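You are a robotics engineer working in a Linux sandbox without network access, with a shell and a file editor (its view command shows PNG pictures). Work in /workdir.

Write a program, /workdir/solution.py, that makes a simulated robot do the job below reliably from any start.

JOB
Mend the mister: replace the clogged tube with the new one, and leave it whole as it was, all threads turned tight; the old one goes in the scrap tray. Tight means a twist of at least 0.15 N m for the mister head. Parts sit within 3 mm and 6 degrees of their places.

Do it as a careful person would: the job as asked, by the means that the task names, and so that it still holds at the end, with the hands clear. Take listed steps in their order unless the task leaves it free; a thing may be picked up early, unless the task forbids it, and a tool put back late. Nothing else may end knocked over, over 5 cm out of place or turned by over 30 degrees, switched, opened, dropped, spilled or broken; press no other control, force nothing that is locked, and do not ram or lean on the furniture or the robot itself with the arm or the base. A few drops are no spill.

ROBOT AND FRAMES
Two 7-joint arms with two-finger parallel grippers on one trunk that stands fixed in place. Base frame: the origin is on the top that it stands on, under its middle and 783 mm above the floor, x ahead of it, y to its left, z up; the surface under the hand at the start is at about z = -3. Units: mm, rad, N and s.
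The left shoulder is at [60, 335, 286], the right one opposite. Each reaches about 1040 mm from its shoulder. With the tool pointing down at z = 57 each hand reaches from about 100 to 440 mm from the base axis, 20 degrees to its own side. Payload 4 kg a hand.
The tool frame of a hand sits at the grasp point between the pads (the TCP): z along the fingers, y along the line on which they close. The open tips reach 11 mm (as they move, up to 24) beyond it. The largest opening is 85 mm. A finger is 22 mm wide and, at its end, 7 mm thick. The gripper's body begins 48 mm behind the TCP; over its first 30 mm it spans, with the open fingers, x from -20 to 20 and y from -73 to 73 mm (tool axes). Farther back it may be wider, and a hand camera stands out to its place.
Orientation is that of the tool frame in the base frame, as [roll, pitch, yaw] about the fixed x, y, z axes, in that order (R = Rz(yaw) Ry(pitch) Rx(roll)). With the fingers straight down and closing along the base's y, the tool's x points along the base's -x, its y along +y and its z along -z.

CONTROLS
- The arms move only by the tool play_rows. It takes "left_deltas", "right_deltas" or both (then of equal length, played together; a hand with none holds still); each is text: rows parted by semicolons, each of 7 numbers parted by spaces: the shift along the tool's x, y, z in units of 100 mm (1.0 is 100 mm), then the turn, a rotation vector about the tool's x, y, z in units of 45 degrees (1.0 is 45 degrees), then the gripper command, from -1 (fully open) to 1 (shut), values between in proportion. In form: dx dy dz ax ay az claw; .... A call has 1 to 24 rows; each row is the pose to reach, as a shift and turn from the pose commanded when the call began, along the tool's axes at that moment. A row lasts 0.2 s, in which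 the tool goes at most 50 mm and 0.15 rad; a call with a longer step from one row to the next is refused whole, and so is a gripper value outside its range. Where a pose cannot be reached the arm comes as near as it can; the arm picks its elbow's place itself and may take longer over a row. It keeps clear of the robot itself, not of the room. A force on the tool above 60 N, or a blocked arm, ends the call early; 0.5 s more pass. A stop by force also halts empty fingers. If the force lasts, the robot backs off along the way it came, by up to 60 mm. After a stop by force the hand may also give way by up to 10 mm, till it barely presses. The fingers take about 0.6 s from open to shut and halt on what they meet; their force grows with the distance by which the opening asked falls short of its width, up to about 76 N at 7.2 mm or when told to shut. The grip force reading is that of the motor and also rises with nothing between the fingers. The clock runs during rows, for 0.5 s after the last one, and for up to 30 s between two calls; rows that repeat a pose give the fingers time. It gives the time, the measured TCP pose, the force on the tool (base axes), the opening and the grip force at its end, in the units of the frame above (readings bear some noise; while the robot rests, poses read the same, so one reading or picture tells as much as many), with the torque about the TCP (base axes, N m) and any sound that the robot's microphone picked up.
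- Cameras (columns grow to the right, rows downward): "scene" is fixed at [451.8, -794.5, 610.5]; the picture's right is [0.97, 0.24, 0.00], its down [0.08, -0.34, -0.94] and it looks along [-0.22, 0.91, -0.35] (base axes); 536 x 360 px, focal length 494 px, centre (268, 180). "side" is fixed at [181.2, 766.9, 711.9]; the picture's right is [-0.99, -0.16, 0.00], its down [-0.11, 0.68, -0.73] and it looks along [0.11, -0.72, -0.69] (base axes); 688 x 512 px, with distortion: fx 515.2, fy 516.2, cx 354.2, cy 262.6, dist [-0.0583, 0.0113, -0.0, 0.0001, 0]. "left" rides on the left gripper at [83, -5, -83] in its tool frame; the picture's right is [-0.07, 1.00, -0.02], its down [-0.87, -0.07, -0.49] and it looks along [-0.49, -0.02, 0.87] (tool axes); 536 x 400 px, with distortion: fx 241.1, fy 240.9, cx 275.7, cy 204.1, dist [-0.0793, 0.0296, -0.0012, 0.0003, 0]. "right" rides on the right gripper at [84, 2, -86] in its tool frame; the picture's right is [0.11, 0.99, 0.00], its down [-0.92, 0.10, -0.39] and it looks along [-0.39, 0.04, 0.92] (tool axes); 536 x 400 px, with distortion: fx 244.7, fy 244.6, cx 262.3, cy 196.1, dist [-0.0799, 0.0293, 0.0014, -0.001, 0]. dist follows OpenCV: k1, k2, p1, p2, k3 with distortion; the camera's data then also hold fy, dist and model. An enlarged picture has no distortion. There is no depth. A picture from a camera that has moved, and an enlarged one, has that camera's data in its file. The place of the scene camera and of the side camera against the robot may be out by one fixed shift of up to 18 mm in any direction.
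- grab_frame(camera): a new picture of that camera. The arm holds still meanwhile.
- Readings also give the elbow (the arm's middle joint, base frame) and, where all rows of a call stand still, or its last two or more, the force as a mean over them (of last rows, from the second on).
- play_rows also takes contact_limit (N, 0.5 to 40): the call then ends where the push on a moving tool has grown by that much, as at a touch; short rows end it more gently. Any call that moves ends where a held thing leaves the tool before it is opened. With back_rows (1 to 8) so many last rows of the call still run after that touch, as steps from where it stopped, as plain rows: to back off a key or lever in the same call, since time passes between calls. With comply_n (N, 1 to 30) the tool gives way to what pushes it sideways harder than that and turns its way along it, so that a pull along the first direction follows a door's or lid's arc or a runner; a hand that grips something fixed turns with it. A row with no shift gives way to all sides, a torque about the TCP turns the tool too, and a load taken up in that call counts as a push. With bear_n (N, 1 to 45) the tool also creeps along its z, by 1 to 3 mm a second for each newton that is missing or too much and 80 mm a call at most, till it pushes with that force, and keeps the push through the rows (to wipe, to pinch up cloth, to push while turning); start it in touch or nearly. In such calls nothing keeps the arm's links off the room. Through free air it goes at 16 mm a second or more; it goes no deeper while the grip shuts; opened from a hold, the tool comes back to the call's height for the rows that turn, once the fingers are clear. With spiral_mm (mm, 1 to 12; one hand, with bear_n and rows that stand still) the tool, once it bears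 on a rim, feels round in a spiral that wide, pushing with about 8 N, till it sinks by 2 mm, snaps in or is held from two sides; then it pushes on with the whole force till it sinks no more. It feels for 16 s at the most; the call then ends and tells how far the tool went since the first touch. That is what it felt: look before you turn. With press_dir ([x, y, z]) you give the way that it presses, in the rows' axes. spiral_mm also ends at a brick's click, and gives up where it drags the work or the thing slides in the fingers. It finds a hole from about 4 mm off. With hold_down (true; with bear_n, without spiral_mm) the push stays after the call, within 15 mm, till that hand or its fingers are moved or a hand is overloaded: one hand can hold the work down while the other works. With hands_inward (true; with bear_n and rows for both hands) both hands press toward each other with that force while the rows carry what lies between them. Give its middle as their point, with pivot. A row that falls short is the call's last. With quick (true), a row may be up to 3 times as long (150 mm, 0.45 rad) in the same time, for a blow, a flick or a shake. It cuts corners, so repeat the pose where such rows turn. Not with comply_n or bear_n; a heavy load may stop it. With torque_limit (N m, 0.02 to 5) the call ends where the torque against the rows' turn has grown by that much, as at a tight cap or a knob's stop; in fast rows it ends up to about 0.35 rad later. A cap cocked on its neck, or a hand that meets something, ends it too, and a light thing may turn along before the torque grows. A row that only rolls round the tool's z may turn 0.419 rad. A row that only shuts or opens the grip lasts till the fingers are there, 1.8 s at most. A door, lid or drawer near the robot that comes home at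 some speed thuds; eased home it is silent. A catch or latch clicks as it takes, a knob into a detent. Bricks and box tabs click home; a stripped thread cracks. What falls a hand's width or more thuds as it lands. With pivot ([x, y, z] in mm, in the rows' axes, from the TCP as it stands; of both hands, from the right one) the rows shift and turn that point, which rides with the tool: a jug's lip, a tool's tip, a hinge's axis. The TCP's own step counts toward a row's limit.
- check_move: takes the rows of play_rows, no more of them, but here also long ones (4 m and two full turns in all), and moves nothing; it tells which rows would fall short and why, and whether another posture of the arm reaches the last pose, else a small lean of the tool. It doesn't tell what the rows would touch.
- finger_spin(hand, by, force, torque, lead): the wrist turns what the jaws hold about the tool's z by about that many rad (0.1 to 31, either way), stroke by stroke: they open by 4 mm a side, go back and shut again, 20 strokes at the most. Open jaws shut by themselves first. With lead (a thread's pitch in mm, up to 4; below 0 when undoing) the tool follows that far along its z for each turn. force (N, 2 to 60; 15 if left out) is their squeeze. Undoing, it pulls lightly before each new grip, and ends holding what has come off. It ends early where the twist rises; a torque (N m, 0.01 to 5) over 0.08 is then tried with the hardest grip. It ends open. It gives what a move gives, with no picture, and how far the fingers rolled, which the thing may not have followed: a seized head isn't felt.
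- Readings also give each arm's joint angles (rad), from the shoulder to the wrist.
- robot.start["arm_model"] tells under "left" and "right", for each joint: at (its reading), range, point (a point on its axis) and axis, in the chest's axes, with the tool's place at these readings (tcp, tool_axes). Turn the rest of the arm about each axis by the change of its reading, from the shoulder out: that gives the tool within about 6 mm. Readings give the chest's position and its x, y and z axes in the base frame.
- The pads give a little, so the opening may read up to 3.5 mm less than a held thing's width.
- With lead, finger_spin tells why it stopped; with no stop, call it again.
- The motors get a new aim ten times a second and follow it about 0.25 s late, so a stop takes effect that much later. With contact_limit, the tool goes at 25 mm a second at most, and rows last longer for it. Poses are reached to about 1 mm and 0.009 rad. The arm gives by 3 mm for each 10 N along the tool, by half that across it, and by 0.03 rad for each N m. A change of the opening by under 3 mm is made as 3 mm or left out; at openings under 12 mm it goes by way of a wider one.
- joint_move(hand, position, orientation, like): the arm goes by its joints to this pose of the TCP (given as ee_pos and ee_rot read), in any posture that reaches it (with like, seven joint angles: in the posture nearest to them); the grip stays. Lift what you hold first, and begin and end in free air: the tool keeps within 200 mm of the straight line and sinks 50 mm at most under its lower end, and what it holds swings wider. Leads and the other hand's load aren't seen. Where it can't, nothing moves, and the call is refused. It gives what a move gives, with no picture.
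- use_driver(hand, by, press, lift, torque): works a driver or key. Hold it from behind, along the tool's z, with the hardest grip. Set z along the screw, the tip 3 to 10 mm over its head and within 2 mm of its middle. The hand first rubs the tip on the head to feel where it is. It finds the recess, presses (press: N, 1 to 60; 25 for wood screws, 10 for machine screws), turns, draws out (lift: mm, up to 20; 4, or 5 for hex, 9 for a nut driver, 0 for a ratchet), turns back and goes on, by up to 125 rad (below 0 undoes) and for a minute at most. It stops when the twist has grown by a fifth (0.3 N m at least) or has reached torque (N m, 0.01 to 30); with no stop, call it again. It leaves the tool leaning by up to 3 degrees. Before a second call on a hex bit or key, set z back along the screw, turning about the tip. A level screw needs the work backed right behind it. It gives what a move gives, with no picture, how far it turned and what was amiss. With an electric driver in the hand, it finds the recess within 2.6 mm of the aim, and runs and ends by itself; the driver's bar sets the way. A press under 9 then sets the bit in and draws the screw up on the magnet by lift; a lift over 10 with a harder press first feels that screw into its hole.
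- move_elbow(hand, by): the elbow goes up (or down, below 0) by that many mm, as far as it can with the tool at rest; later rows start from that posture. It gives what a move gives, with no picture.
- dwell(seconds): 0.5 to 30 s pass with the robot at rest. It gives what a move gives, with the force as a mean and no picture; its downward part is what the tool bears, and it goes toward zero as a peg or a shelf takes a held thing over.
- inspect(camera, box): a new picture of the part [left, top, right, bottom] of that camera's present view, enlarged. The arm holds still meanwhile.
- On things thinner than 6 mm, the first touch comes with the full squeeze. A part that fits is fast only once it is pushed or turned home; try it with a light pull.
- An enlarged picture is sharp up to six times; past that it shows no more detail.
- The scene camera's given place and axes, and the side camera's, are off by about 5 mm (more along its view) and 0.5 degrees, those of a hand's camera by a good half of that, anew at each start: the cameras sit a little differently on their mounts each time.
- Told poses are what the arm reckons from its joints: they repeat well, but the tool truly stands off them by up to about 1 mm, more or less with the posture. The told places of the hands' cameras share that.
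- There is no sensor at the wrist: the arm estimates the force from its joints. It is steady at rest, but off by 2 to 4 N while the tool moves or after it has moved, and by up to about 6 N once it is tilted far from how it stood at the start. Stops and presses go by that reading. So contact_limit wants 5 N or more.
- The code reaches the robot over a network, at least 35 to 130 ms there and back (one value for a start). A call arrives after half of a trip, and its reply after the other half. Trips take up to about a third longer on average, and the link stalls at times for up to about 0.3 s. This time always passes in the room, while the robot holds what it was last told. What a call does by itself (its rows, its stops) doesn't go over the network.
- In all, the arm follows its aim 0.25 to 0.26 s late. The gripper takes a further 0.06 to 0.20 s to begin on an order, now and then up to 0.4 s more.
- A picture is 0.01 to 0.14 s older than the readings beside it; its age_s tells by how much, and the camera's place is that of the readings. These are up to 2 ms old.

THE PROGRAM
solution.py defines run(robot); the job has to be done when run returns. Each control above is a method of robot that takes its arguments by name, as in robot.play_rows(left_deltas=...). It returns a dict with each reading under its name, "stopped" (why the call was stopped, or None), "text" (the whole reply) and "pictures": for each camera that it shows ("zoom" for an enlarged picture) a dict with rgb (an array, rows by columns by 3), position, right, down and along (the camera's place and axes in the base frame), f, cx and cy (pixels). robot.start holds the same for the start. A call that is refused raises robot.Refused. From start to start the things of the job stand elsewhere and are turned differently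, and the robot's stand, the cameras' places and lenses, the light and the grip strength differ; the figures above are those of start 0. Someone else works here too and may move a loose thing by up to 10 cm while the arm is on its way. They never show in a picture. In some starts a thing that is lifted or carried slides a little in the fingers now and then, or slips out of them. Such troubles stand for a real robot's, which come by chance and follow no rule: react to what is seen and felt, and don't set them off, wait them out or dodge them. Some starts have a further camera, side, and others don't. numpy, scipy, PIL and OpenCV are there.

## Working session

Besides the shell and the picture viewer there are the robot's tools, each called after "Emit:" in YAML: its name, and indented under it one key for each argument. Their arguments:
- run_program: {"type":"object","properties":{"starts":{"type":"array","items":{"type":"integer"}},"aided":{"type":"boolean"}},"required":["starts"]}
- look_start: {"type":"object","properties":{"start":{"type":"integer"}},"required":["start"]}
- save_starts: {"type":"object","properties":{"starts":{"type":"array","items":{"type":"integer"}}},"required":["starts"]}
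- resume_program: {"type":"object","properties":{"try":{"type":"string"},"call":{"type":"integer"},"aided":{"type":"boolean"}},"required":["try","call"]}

Start 0 reads:
t: 0.0
left_ee_pos: [376.8, 390.9, 376.9]
left_ee_rot: [-3.141, -0.002, -3.142]
left_contact_force: [0.0, 0.0, 0.0]
left_moment: [0.0, 0.0, 0.0]
left_grip_width: 85.1
left_gripper_force: 0.1
left_joint angles: [-0.079, 0.019, 0.117, 1.616, -0.002, 1.508, -2.944]
left_elbow: [68.1, 336.0, 707.1]
right_ee_pos: [370.2, 69.5, 370.1]
right_ee_rot: [-3.14, 0.002, 3.14]
right_contact_force: [0.0, 0.0, 0.0]
right_moment: [0.0, 0.0, 0.0]
right_grip_width: 85.1
right_gripper_force: 0.0
right_joint angles: [0.934, 0.473, 0.049, 1.037, -0.021, 1.632, 2.248]
right_elbow: [178.2, -179.0, 660.1]
chest position: [-0.0, 0.2, 285.7]
chest axes: [[1.0, 0.0, 0.0], [0.0, 1.0, 0.0], [0.0, 0.0, 1.0]]
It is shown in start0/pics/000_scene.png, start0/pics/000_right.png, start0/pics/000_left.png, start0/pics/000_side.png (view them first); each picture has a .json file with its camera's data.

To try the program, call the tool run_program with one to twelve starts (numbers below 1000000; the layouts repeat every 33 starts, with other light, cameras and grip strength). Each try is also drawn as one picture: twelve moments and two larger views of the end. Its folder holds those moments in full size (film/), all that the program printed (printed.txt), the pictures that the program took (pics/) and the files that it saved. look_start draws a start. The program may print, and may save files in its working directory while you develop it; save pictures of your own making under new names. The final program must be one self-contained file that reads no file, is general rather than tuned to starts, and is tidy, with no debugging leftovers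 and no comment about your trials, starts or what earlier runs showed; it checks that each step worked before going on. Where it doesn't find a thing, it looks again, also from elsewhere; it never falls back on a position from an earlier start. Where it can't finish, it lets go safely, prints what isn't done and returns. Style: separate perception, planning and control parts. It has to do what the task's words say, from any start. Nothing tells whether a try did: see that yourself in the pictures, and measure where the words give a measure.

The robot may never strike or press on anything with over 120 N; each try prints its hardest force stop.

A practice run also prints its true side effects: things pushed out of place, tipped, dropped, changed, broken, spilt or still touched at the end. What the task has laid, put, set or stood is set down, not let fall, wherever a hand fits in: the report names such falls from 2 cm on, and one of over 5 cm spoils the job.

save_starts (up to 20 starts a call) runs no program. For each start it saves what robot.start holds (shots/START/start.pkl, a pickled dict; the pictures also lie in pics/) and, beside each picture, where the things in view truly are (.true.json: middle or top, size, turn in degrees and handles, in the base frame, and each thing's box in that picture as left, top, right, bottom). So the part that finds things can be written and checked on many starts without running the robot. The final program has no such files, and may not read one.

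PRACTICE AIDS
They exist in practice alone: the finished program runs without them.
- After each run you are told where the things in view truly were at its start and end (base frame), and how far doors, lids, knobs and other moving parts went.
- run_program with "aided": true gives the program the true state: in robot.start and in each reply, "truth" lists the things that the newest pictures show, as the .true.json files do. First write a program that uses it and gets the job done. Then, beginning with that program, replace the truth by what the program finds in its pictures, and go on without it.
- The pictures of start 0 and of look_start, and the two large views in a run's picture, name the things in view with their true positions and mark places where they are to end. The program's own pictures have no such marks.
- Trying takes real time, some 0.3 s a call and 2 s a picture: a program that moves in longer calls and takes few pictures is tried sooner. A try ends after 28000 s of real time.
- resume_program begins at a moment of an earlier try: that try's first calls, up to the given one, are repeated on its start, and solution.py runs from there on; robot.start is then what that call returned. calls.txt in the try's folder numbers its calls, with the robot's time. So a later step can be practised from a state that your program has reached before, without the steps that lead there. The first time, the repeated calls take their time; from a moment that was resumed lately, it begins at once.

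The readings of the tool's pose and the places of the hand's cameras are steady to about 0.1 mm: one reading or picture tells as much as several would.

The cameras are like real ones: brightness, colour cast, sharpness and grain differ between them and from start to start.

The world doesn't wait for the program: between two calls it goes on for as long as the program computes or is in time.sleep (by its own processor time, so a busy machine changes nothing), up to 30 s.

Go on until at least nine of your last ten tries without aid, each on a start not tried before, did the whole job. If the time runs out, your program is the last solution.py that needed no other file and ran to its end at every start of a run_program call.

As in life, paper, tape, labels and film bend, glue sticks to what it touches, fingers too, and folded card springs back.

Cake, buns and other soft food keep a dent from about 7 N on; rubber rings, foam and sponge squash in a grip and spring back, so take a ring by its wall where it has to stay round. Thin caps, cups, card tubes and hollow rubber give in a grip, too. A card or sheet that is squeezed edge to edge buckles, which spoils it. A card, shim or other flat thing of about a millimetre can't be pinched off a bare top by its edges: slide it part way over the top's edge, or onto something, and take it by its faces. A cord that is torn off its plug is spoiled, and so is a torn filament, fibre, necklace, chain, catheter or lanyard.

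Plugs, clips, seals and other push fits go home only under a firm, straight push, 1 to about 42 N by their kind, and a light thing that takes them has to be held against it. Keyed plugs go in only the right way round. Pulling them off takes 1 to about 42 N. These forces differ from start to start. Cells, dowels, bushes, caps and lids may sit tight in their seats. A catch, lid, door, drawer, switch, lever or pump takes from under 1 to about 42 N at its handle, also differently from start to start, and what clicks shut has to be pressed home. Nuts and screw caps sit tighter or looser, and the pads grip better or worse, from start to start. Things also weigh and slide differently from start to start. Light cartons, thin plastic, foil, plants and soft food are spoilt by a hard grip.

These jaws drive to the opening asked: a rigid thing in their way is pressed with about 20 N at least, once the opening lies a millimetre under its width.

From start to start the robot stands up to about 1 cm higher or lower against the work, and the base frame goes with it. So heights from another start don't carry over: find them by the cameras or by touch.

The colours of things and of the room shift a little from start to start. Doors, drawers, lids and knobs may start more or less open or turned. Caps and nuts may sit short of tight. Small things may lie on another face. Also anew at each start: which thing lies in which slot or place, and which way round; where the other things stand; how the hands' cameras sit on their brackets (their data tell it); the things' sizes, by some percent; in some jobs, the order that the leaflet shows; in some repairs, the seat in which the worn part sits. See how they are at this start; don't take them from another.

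```bash
cd /workdir; ls -laR . | head -50; cat start0/pics/*.json; nproc; free -g; python3 -c "import cv2, scipy, numpy; print(cv2.__version__, scipy.__version__, numpy.__version__)"; pip list 2>/dev/null
```

```text
.:
total 16
drwxr-xr-x  4 agent agent 4096 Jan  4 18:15 .
drwxr-xr-x 22 root  root  4096 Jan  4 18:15 ..
drwxr-xr-x  2 agent agent 4096 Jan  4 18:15 pics
drwxr-xr-x  3 agent agent 4096 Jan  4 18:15 start0

./pics:
total 8
drwxr-xr-x 2 agent agent 4096 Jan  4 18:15 .
drwxr-xr-x 4 agent agent 4096 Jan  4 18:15 ..

./start0:
total 12
drwxr-xr-x 3 agent agent 4096 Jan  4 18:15 .
drwxr-xr-x 4 agent agent 4096 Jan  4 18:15 ..
drwxr-xr-x 2 agent agent 4096 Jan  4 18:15 pics

./start0/pics:
total 1384
drwxr-xr-x 2 agent agent   4096 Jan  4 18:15 .
drwxr-xr-x 3 agent agent   4096 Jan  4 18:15 ..
-rw-r--r-- 1 agent agent    275 Jan  1  1970 000_left.json
-rw-r--r-- 1 agent agent 278115 Jan  1  1970 000_left.png
-rw-r--r-- 1 agent agent    272 Jan  1  1970 000_right.json
-rw-r--r-- 1 agent agent 260398 Jan  1  1970 000_right.png
-rw-r--r-- 1 agent agent    191 Jan  1  1970 000_scene.json
-rw-r--r-- 1 agent agent 329337 Jan  1  1970 000_scene.png
-rw-r--r-- 1 agent agent    272 Jan  1  1970 000_side.json
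-rw-r--r-- 1 agent agent 516656 Jan  1  1970 000_side.png
{"position": [293.4, 385.0, 459.7], "right": [0.0705, 0.9973, 0.0196], "down": [0.8709, -0.0711, 0.4862], "along": [0.4863, -0.0171, -0.8737], "f": 241.1, "cx": 275.7, "cy": 204.1, "fy": 240.9, "dist": [-0.0793, 0.0296, -0.0012, 0.0003, 0], "model": "radial", "age_s": 0.036}{"position": [286.8, 70.4, 455.1], "right": [-0.1047, 0.9945, 0.0003], "down": [0.9156, 0.0963, 0.3904], "along": [0.3883, 0.0412, -0.9207], "f": 244.7, "cx": 262.3, "cy": 196.1, "fy": 244.6, "dist": [-0.0799, 0.0293, 0.0014, -0.001, 0], "model": "radial", "age_s": 0.048}{"position": [451.8, -794.5, 610.5], "right": [0.971, 0.2392, 0.0], "down": [0.0837, -0.3399, -0.9367], "along": [-0.224, 0.9096, -0.35], "f": 494.5, "cx": 268.0, "cy": 180.0, "age_s": 0.033}{"position": [181.2, 766.9, 711.9], "right": [-0.9879, -0.1552, 0.0], "down": [-0.1068, 0.6795, -0.7259], "along": [0.1127, -0.7171, -0.6878], "f": 515.2, "cx": 354.2, "cy": 262.6, "fy": 516.2, "dist": [-0.0583, 0.0113, -0.0, 0.0001, 0], "model": "radial", "age_s": 0.039}2
               total        used        free      shared  buff/cache   available
Mem:               3           0           3           0           0           3
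Swap:              0           0           0
4.12.0 1.16.1 2.3.5
```

View /workdir/start0/pics/000_scene.png

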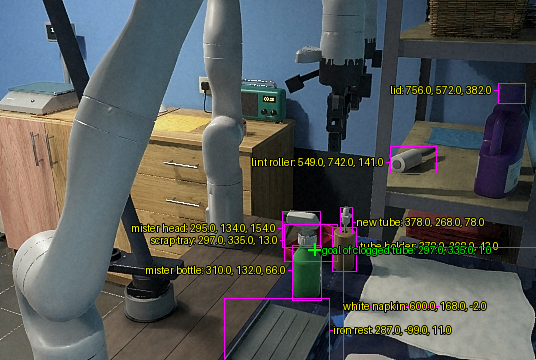

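View /workdir/start0/pics/000_right.png

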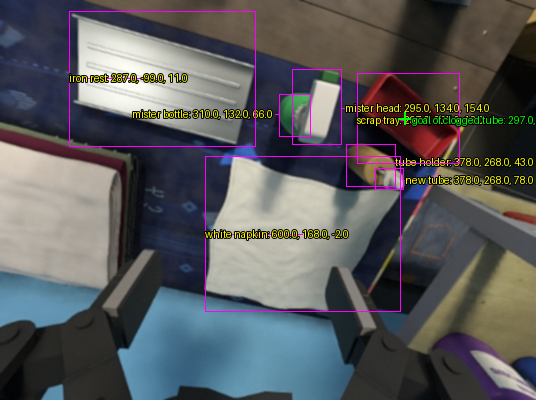

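View /workdir/start0/pics/000_left.png

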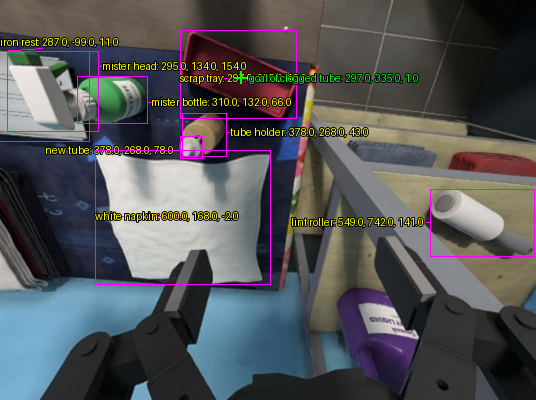

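View /workdir/start0/pics/000_side.png

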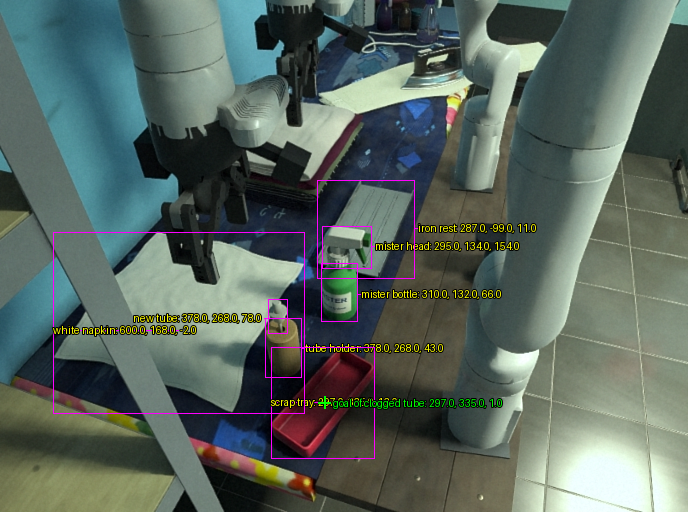

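Emit:
save_starts:
  starts: [0,1,2,3,4,5,6,7,8,9,10,11,12,13,14,15,16,17,18,19]

```text
shots/0: start.pkl, pics/000_scene.true.json, pics/000_right.true.json, pics/000_left.true.json, pics/000_side.true.json
shots/1: start.pkl, pics/000_scene.true.json, pics/000_right.true.json, pics/000_left.true.json, pics/000_side.true.json
shots/2: start.pkl, pics/000_scene.true.json, pics/000_right.true.json, pics/000_left.true.json, pics/000_side.true.json
shots/3: start.pkl, pics/000_scene.true.json, pics/000_right.true.json, pics/000_left.true.json, pics/000_side.true.json
shots/4: start.pkl, pics/000_scene.true.json, pics/000_right.true.json, pics/000_left.true.json, pics/000_side.true.json
shots/5: start.pkl, pics/000_scene.true.json, pics/000_right.true.json, pics/000_left.true.json, pics/000_side.true.json
shots/6: start.pkl, pics/000_scene.true.json, pics/000_right.true.json, pics/000_left.true.json, pics/000_side.true.json
shots/7: start.pkl, pics/000_scene.true.json, pics/000_right.true.json, pics/000_left.true.json, pics/000_side.true.json
shots/8: start.pkl, pics/000_scene.true.json, pics/000_right.true.json, pics/000_left.true.json, pics/000_side.true.json
shots/9: start.pkl, pics/000_scene.true.json, pics/000_right.true.json, pics/000_left.true.json, pics/000_side.true.json
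shots/10: start.pkl, pics/000_scene.true.json, pics/000_right.true.json, pics/000_left.true.json, pics/000_side.true.json
shots/11: start.pkl, pics/000_scene.true.json, pics/000_right.true.json, pics/000_left.true.json, pics/000_side.true.json
shots/12: start.pkl, pics/000_scene.true.json, pics/000_right.true.json, pics/000_left.true.json, pics/000_side.true.json
shots/13: start.pkl, pics/000_scene.true.json, pics/000_right.true.json, pics/000_left.true.json, pics/000_side.true.json
shots/14: start.pkl, pics/000_scene.true.json, pics/000_right.true.json, pics/000_left.true.json, pics/000_side.true.json
shots/15: start.pkl, pics/000_scene.true.json, pics/000_right.true.json, pics/000_left.true.json, pics/000_side.true.json
shots/16: start.pkl, pics/000_scene.true.json, pics/000_right.true.json, pics/000_left.true.json, pics/000_side.true.json
shots/17: start.pkl, pics/000_scene.true.json, pics/000_right.true.json, pics/000_left.true.json, pics/000_side.true.json
shots/18: start.pkl, pics/000_scene.true.json, pics/000_right.true.json, pics/000_left.true.json, pics/000_side.true.json
shots/19: start.pkl, pics/000_scene.true.json, pics/000_right.true.json, pics/000_left.true.json, pics/000_side.true.json
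```

Emit:
save_starts:
  starts: [20,21,22,23,24,25,26,27,28,29,30,31,32,33,34,35,36,37,38,39]

```text
shots/20: start.pkl, pics/000_scene.true.json, pics/000_right.true.json, pics/000_left.true.json, pics/000_side.true.json
shots/21: start.pkl, pics/000_scene.true.json, pics/000_right.true.json, pics/000_left.true.json, pics/000_side.true.json
shots/22: start.pkl, pics/000_scene.true.json, pics/000_right.true.json, pics/000_left.true.json, pics/000_side.true.json
shots/23: start.pkl, pics/000_scene.true.json, pics/000_right.true.json, pics/000_left.true.json, pics/000_side.true.json
shots/24: start.pkl, pics/000_scene.true.json, pics/000_right.true.json, pics/000_left.true.json, pics/000_side.true.json
shots/25: start.pkl, pics/000_scene.true.json, pics/000_right.true.json, pics/000_left.true.json, pics/000_side.true.json
shots/26: start.pkl, pics/000_scene.true.json, pics/000_right.true.json, pics/000_left.true.json, pics/000_side.true.json
shots/27: start.pkl, pics/000_scene.true.json, pics/000_right.true.json, pics/000_left.true.json, pics/000_side.true.json
shots/28: start.pkl, pics/000_scene.true.json, pics/000_right.true.json, pics/000_left.true.json, pics/000_side.true.json
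shots/29: start.pkl, pics/000_scene.true.json, pics/000_right.true.json, pics/000_left.true.json, pics/000_side.true.json
shots/30: start.pkl, pics/000_scene.true.json, pics/000_right.true.json, pics/000_left.true.json, pics/000_side.true.json
shots/31: start.pkl, pics/000_scene.true.json, pics/000_right.true.json, pics/000_left.true.json, pics/000_side.true.json
shots/32: start.pkl, pics/000_scene.true.json, pics/000_right.true.json, pics/000_left.true.json, pics/000_side.true.json
shots/33: start.pkl, pics/000_scene.true.json, pics/000_right.true.json, pics/000_left.true.json, pics/000_side.true.json
shots/34: start.pkl, pics/000_scene.true.json, pics/000_right.true.json, pics/000_left.true.json, pics/000_side.true.json
shots/35: start.pkl, pics/000_scene.true.json, pics/000_right.true.json, pics/000_left.true.json, pics/000_side.true.json
shots/36: start.pkl, pics/000_scene.true.json, pics/000_right.true.json, pics/000_left.true.json, pics/000_side.true.json
shots/37: start.pkl, pics/000_scene.true.json, pics/000_right.true.json, pics/000_left.true.json, pics/000_side.true.json
shots/38: start.pkl, pics/000_scene.true.json, pics/000_right.true.json, pics/000_left.true.json, pics/000_side.true.json
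shots/39: start.pkl, pics/000_scene.true.json, pics/000_right.true.json, pics/000_left.true.json, pics/000_side.true.json
```

```bash
cd /workdir; ls shots/0 shots/0/pics; cat shots/0/pics/000_side.true.json; python3 -c "
import pickle
d=pickle.load(open('shots/0/start.pkl','rb'))
for k,v in d.items():
    if k=='pictures':
        for c,p in v.items(): print(c,{a:(b if a!='rgb' else b.shape) for a,b in p.items()})
    else: print(k,repr(v))
"
```

```text
shots/0:
pics
start.pkl

shots/0/pics:
000_left.json
000_left.png
000_left.true.json
000_right.json
000_right.png
000_right.true.json
000_scene.json
000_scene.png
000_scene.true.json
000_side.json
000_side.png
000_side.true.json
{"time_s": 0.0, "things": [{"name": "mister bottle", "centre": [310.0, 132.0, 66.0], "size": [62.0, 62.0, 137.0], "yaw": 161.0, "tilt": 0, "foot_top_z": [-3.0, 134.0], "box": [321, 263, 357, 321]}, {"name": "new tube", "centre": [378.0, 268.0, 78.0], "size": [28.0, 28.0, 149.0], "yaw": -28.0, "tilt": 0, "foot_top_z": [3.0, 152.0], "box": [268, 299, 287, 333]}, {"name": "mister head", "centre": [295.0, 134.0, 154.0], "size": [79.0, 39.0, 64.0], "yaw": -5.0, "tilt": 0, "foot_top_z": [122.0, 186.0], "box": [322, 226, 371, 268]}, {"name": "scrap", "top": [297.0, 335.0, 1.0], "size": [172.0, 64.0], "yaw": -116.0}, {"name": "tube holder", "centre": [378.0, 268.0, 43.0], "size": [51.0, 51.0, 92.0], "yaw": -114.0, "tilt": 0, "foot_top_z": [-3.0, 89.0], "box": [265, 318, 301, 377]}, {"name": "scrap tray", "centre": [297.0, 335.0, 13.0], "size": [178.0, 71.0, 31.0], "yaw": -116.0, "tilt": 0, "foot_top_z": [-3.0, 28.0], "box": [271, 347, 374, 458]}, {"name": "iron rest", "centre": [287.0, -99.0, 11.0], "size": [287.0, 131.0, 28.0], "yaw": -99.0, "tilt": 0, "foot_top_z": [-3.0, 25.0], "box": [317, 180, 414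, 278]}, {"name": "lid", "centre": [756.0, 572.0, 382.0], "size": [58.0, 58.0, 40.0], "yaw": -115.0, "tilt": 0, "foot_top_z": [362.0, 402.0]}, {"name": "lint roller", "centre": [549.0, 742.0, 141.0], "size": [219.0, 52.0, 52.0], "yaw": -121.0, "tilt": 0, "foot_top_z": [115.0, 167.0], "handles": [[579.0, 791.0, 141.0]]}, {"name": "white napkin", "centre": [600.0, 168.0, -2.0], "corners": [[743.0, -21.0, -1.0], [780.0, 324.0, -2.0], [439.0, 373.0, -2.0], [403.0, 27.0, -2.0]], "top_z": 0.0, "own_corners": [[439.0, 373.0, -2.0], [403.0, 27.0, -2.0], [743.0, -21.0, -1.0], [780.0, 324.0, -2.0]], "lies_open": 1.0, "box": [53, 232, 304, 413]}]}stopped None
text 't: 0.0\nleft_ee_pos: [376.8, 390.9, 376.9]\nleft_ee_rot: [-3.141, -0.002, -3.142]\nleft_contact_force: [0.0, 0.0, 0.0]\nleft_moment: [0.0, 0.0, 0.0]\nleft_grip_width: 85.1\nleft_gripper_force: 0.1\nleft_joint angles: [-0.079, 0.019, 0.117, 1.616, -0.002, 1.508, -2.944]\nleft_elbow: [68.1, 336.0, 707.1]\nright_ee_pos: [370.2, 69.5, 370.1]\nright_ee_rot: [-3.14, 0.002, 3.14]\nright_contact_force: [0.0, 0.0, 0.0]\nright_moment: [0.0, 0.0, 0.0]\nright_grip_width: 85.1\nright_gripper_force: 0.0\nright_joint angles: [0.934, 0.473, 0.049, 1.037, -0.021, 1.632, 2.248]\nright_elbow: [178.2, -179.0, 660.1]\nchest position: [-0.0, 0.2, 285.7]\nchest axes: [[1.0, 0.0, 0.0], [0.0, 1.0, 0.0], [0.0, 0.0, 1.0]]'
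t 0.0
left_ee_pos [376.8, 390.9, 376.9]
left_ee_rot [-3.141, -0.002, -3.142]
left_contact_force [0.0, 0.0, 0.0]
left_moment [0.0, 0.0, 0.0]
left_grip_width 85.1
left_gripper_force 0.1
left_joint angles [-0.079, 0.019, 0.117, 1.616, -0.002, 1.508, -2.944]
left_elbow [68.1, 336.0, 707.1]
right_ee_pos [370.2, 69.5, 370.1]
right_ee_rot [-3.14, 0.002, 3.14]
right_contact_force [0.0, 0.0, 0.0]
right_moment [0.0, 0.0, 0.0]
right_grip_width 85.1
right_gripper_force 0.0
right_joint angles [0.934, 0.473, 0.049, 1.037, -0.021, 1.632, 2.248]
right_elbow [178.2, -179.0, 660.1]
chest position [-0.0, 0.2, 285.7]
chest axes [[1.0, 0.0, 0.0], [0.0, 1.0, 0.0], [0.0, 0.0, 1.0]]
scene {'position': array([ 451.8, -794.5,  610.5]), 'right': array([0.971 , 0.2392, 0.    ]), 'down': array([ 0.0837, -0.3399, -0.9367]), 'along': array([-0.224 ,  0.9096, -0.35  ]), 'f': 494.5, 'cx': 268.0, 'cy': 180.0, 'age_s': 0.033, 'rgb': (360, 536, 3)}
right {'position': array([286.8,  70.4, 455.1]), 'right': array([-1.047e-01,  9.945e-01,  3.000e-04]), 'down': array([0.9156, 0.0963, 0.3904]), 'along': array([ 0.3883,  0.0412, -0.9207]), 'f': 244.7, 'cx': 262.3, 'cy': 196.1, 'fy': 244.6, 'dist': array([-0.0799,  0.0293,  0.0014, -0.001 ,  0.    ]), 'model': 'radial', 'age_s': 0.048, 'rgb': (400, 536, 3)}
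left {'position': array([293.4, 385. , 459.7]), 'right': array([0.0705, 0.9973, 0.0196]), 'down': array([ 0.8709, -0.0711,  0.4862]), 'along': array([ 0.4863, -0.0171, -0.8737]), 'f': 241.1, 'cx': 275.7, 'cy': 204.1, 'fy': 240.9, 'dist': array([-0.0793,  0.0296, -0.0012,  0.0003,  0.    ]), 'model': 'radial', 'age_s': 0.036, 'rgb': (400, 536, 3)}
side {'position': array([181.2, 766.9, 711.9]), 'right': array([-0.9879, -0.1552,  0.    ]), 'down': array([-0.1068,  0.6795, -0.7259]), 'along': array([ 0.1127, -0.7171, -0.6878]), 'f': 515.2, 'cx': 354.2, 'cy': 262.6, 'fy': 516.2, 'dist': array([-0.0583,  0.0113, -0.    ,  0.0001,  0.    ]), 'model': 'radial', 'age_s': 0.039, 'rgb': (512, 688, 3)}
arm_model {'left': {'at': [-0.07941, 0.01868, 0.11676, 1.616, -0.00122, 1.50796, -2.94489], 'range': [[-3.05433, 3.05433], [-2.19911, 2.19911], [-3.05433, 3.05433], [0.03491, 2.53073], [-3.05433, 3.05433], [-2.04204, 2.04204], [-3.05433, 3.05433]], 'point': [[60.0, 330.0, -128.3], [59.6, 335.4, 0.0], [63.0, 342.0, 210.4], [68.1, 336.1, 420.7], [273.4, 370.4, 407.4], [377.1, 390.8, 400.7], [377.0, 390.8, 233.2]], 'axis': [[0.0, 0.0, -1.0], [-0.0793, 0.9969, 0.0], [0.0185, 0.0015, 0.9998], [-0.1948, 0.9808, 0.0022], [0.9788, 0.1945, -0.0636], [-0.1949, 0.9808, 0.0009], [-0.001, 0.0007, -1.0]], 'slides': [False, False, False, False, False, False, False], 'tcp': [376.8, 390.9, 91.2], 'tool_axes': [[-1.0, 0.0006, 0.001], [0.0006, 1.0, 0.0007], [-0.001, 0.0007, -1.0]]}, 'right': {'at': [0.93427, 0.47281, 0.048, 1.03742, -0.02025, 1.63188, 2.24781], 'range': [[-3.05433, 3.05433], [-2.19911, 2.19911], [-3.05433, 3.05433], [0.03491, 2.53073], [-3.05433, 3.05433], [-2.04204, 2.04204], [-3.05433, 3.05433]], 'point': [[60.0, -330.0, -128.3], [64.3, -333.2, 0.0], [126.4, -259.9, 187.3], [178.4, -178.9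, 374.5], [303.9, -12.9, 387.1], [370.1, 69.6, 393.6], [370.1, 69.5, 226.1]], 'axis': [[0.0, 0.0, 1.0], [-0.8042, 0.5944, 0.0], [-0.2706, -0.3662, -0.8903], [-0.7779, 0.6281, -0.0218], [-0.626, -0.7774, -0.0611], [-0.7788, 0.6272, -0.0016], [-0.0013, 0.001, 1.0]], 'slides': [False, False, False, False, False, False, False], 'tcp': [370.3, 69.4, 84.1], 'tool_axes': [[-1.0, 0.001, -0.0013], [0.001, 1.0, -0.001], [0.0013, -0.001, -1.0]]}}
```

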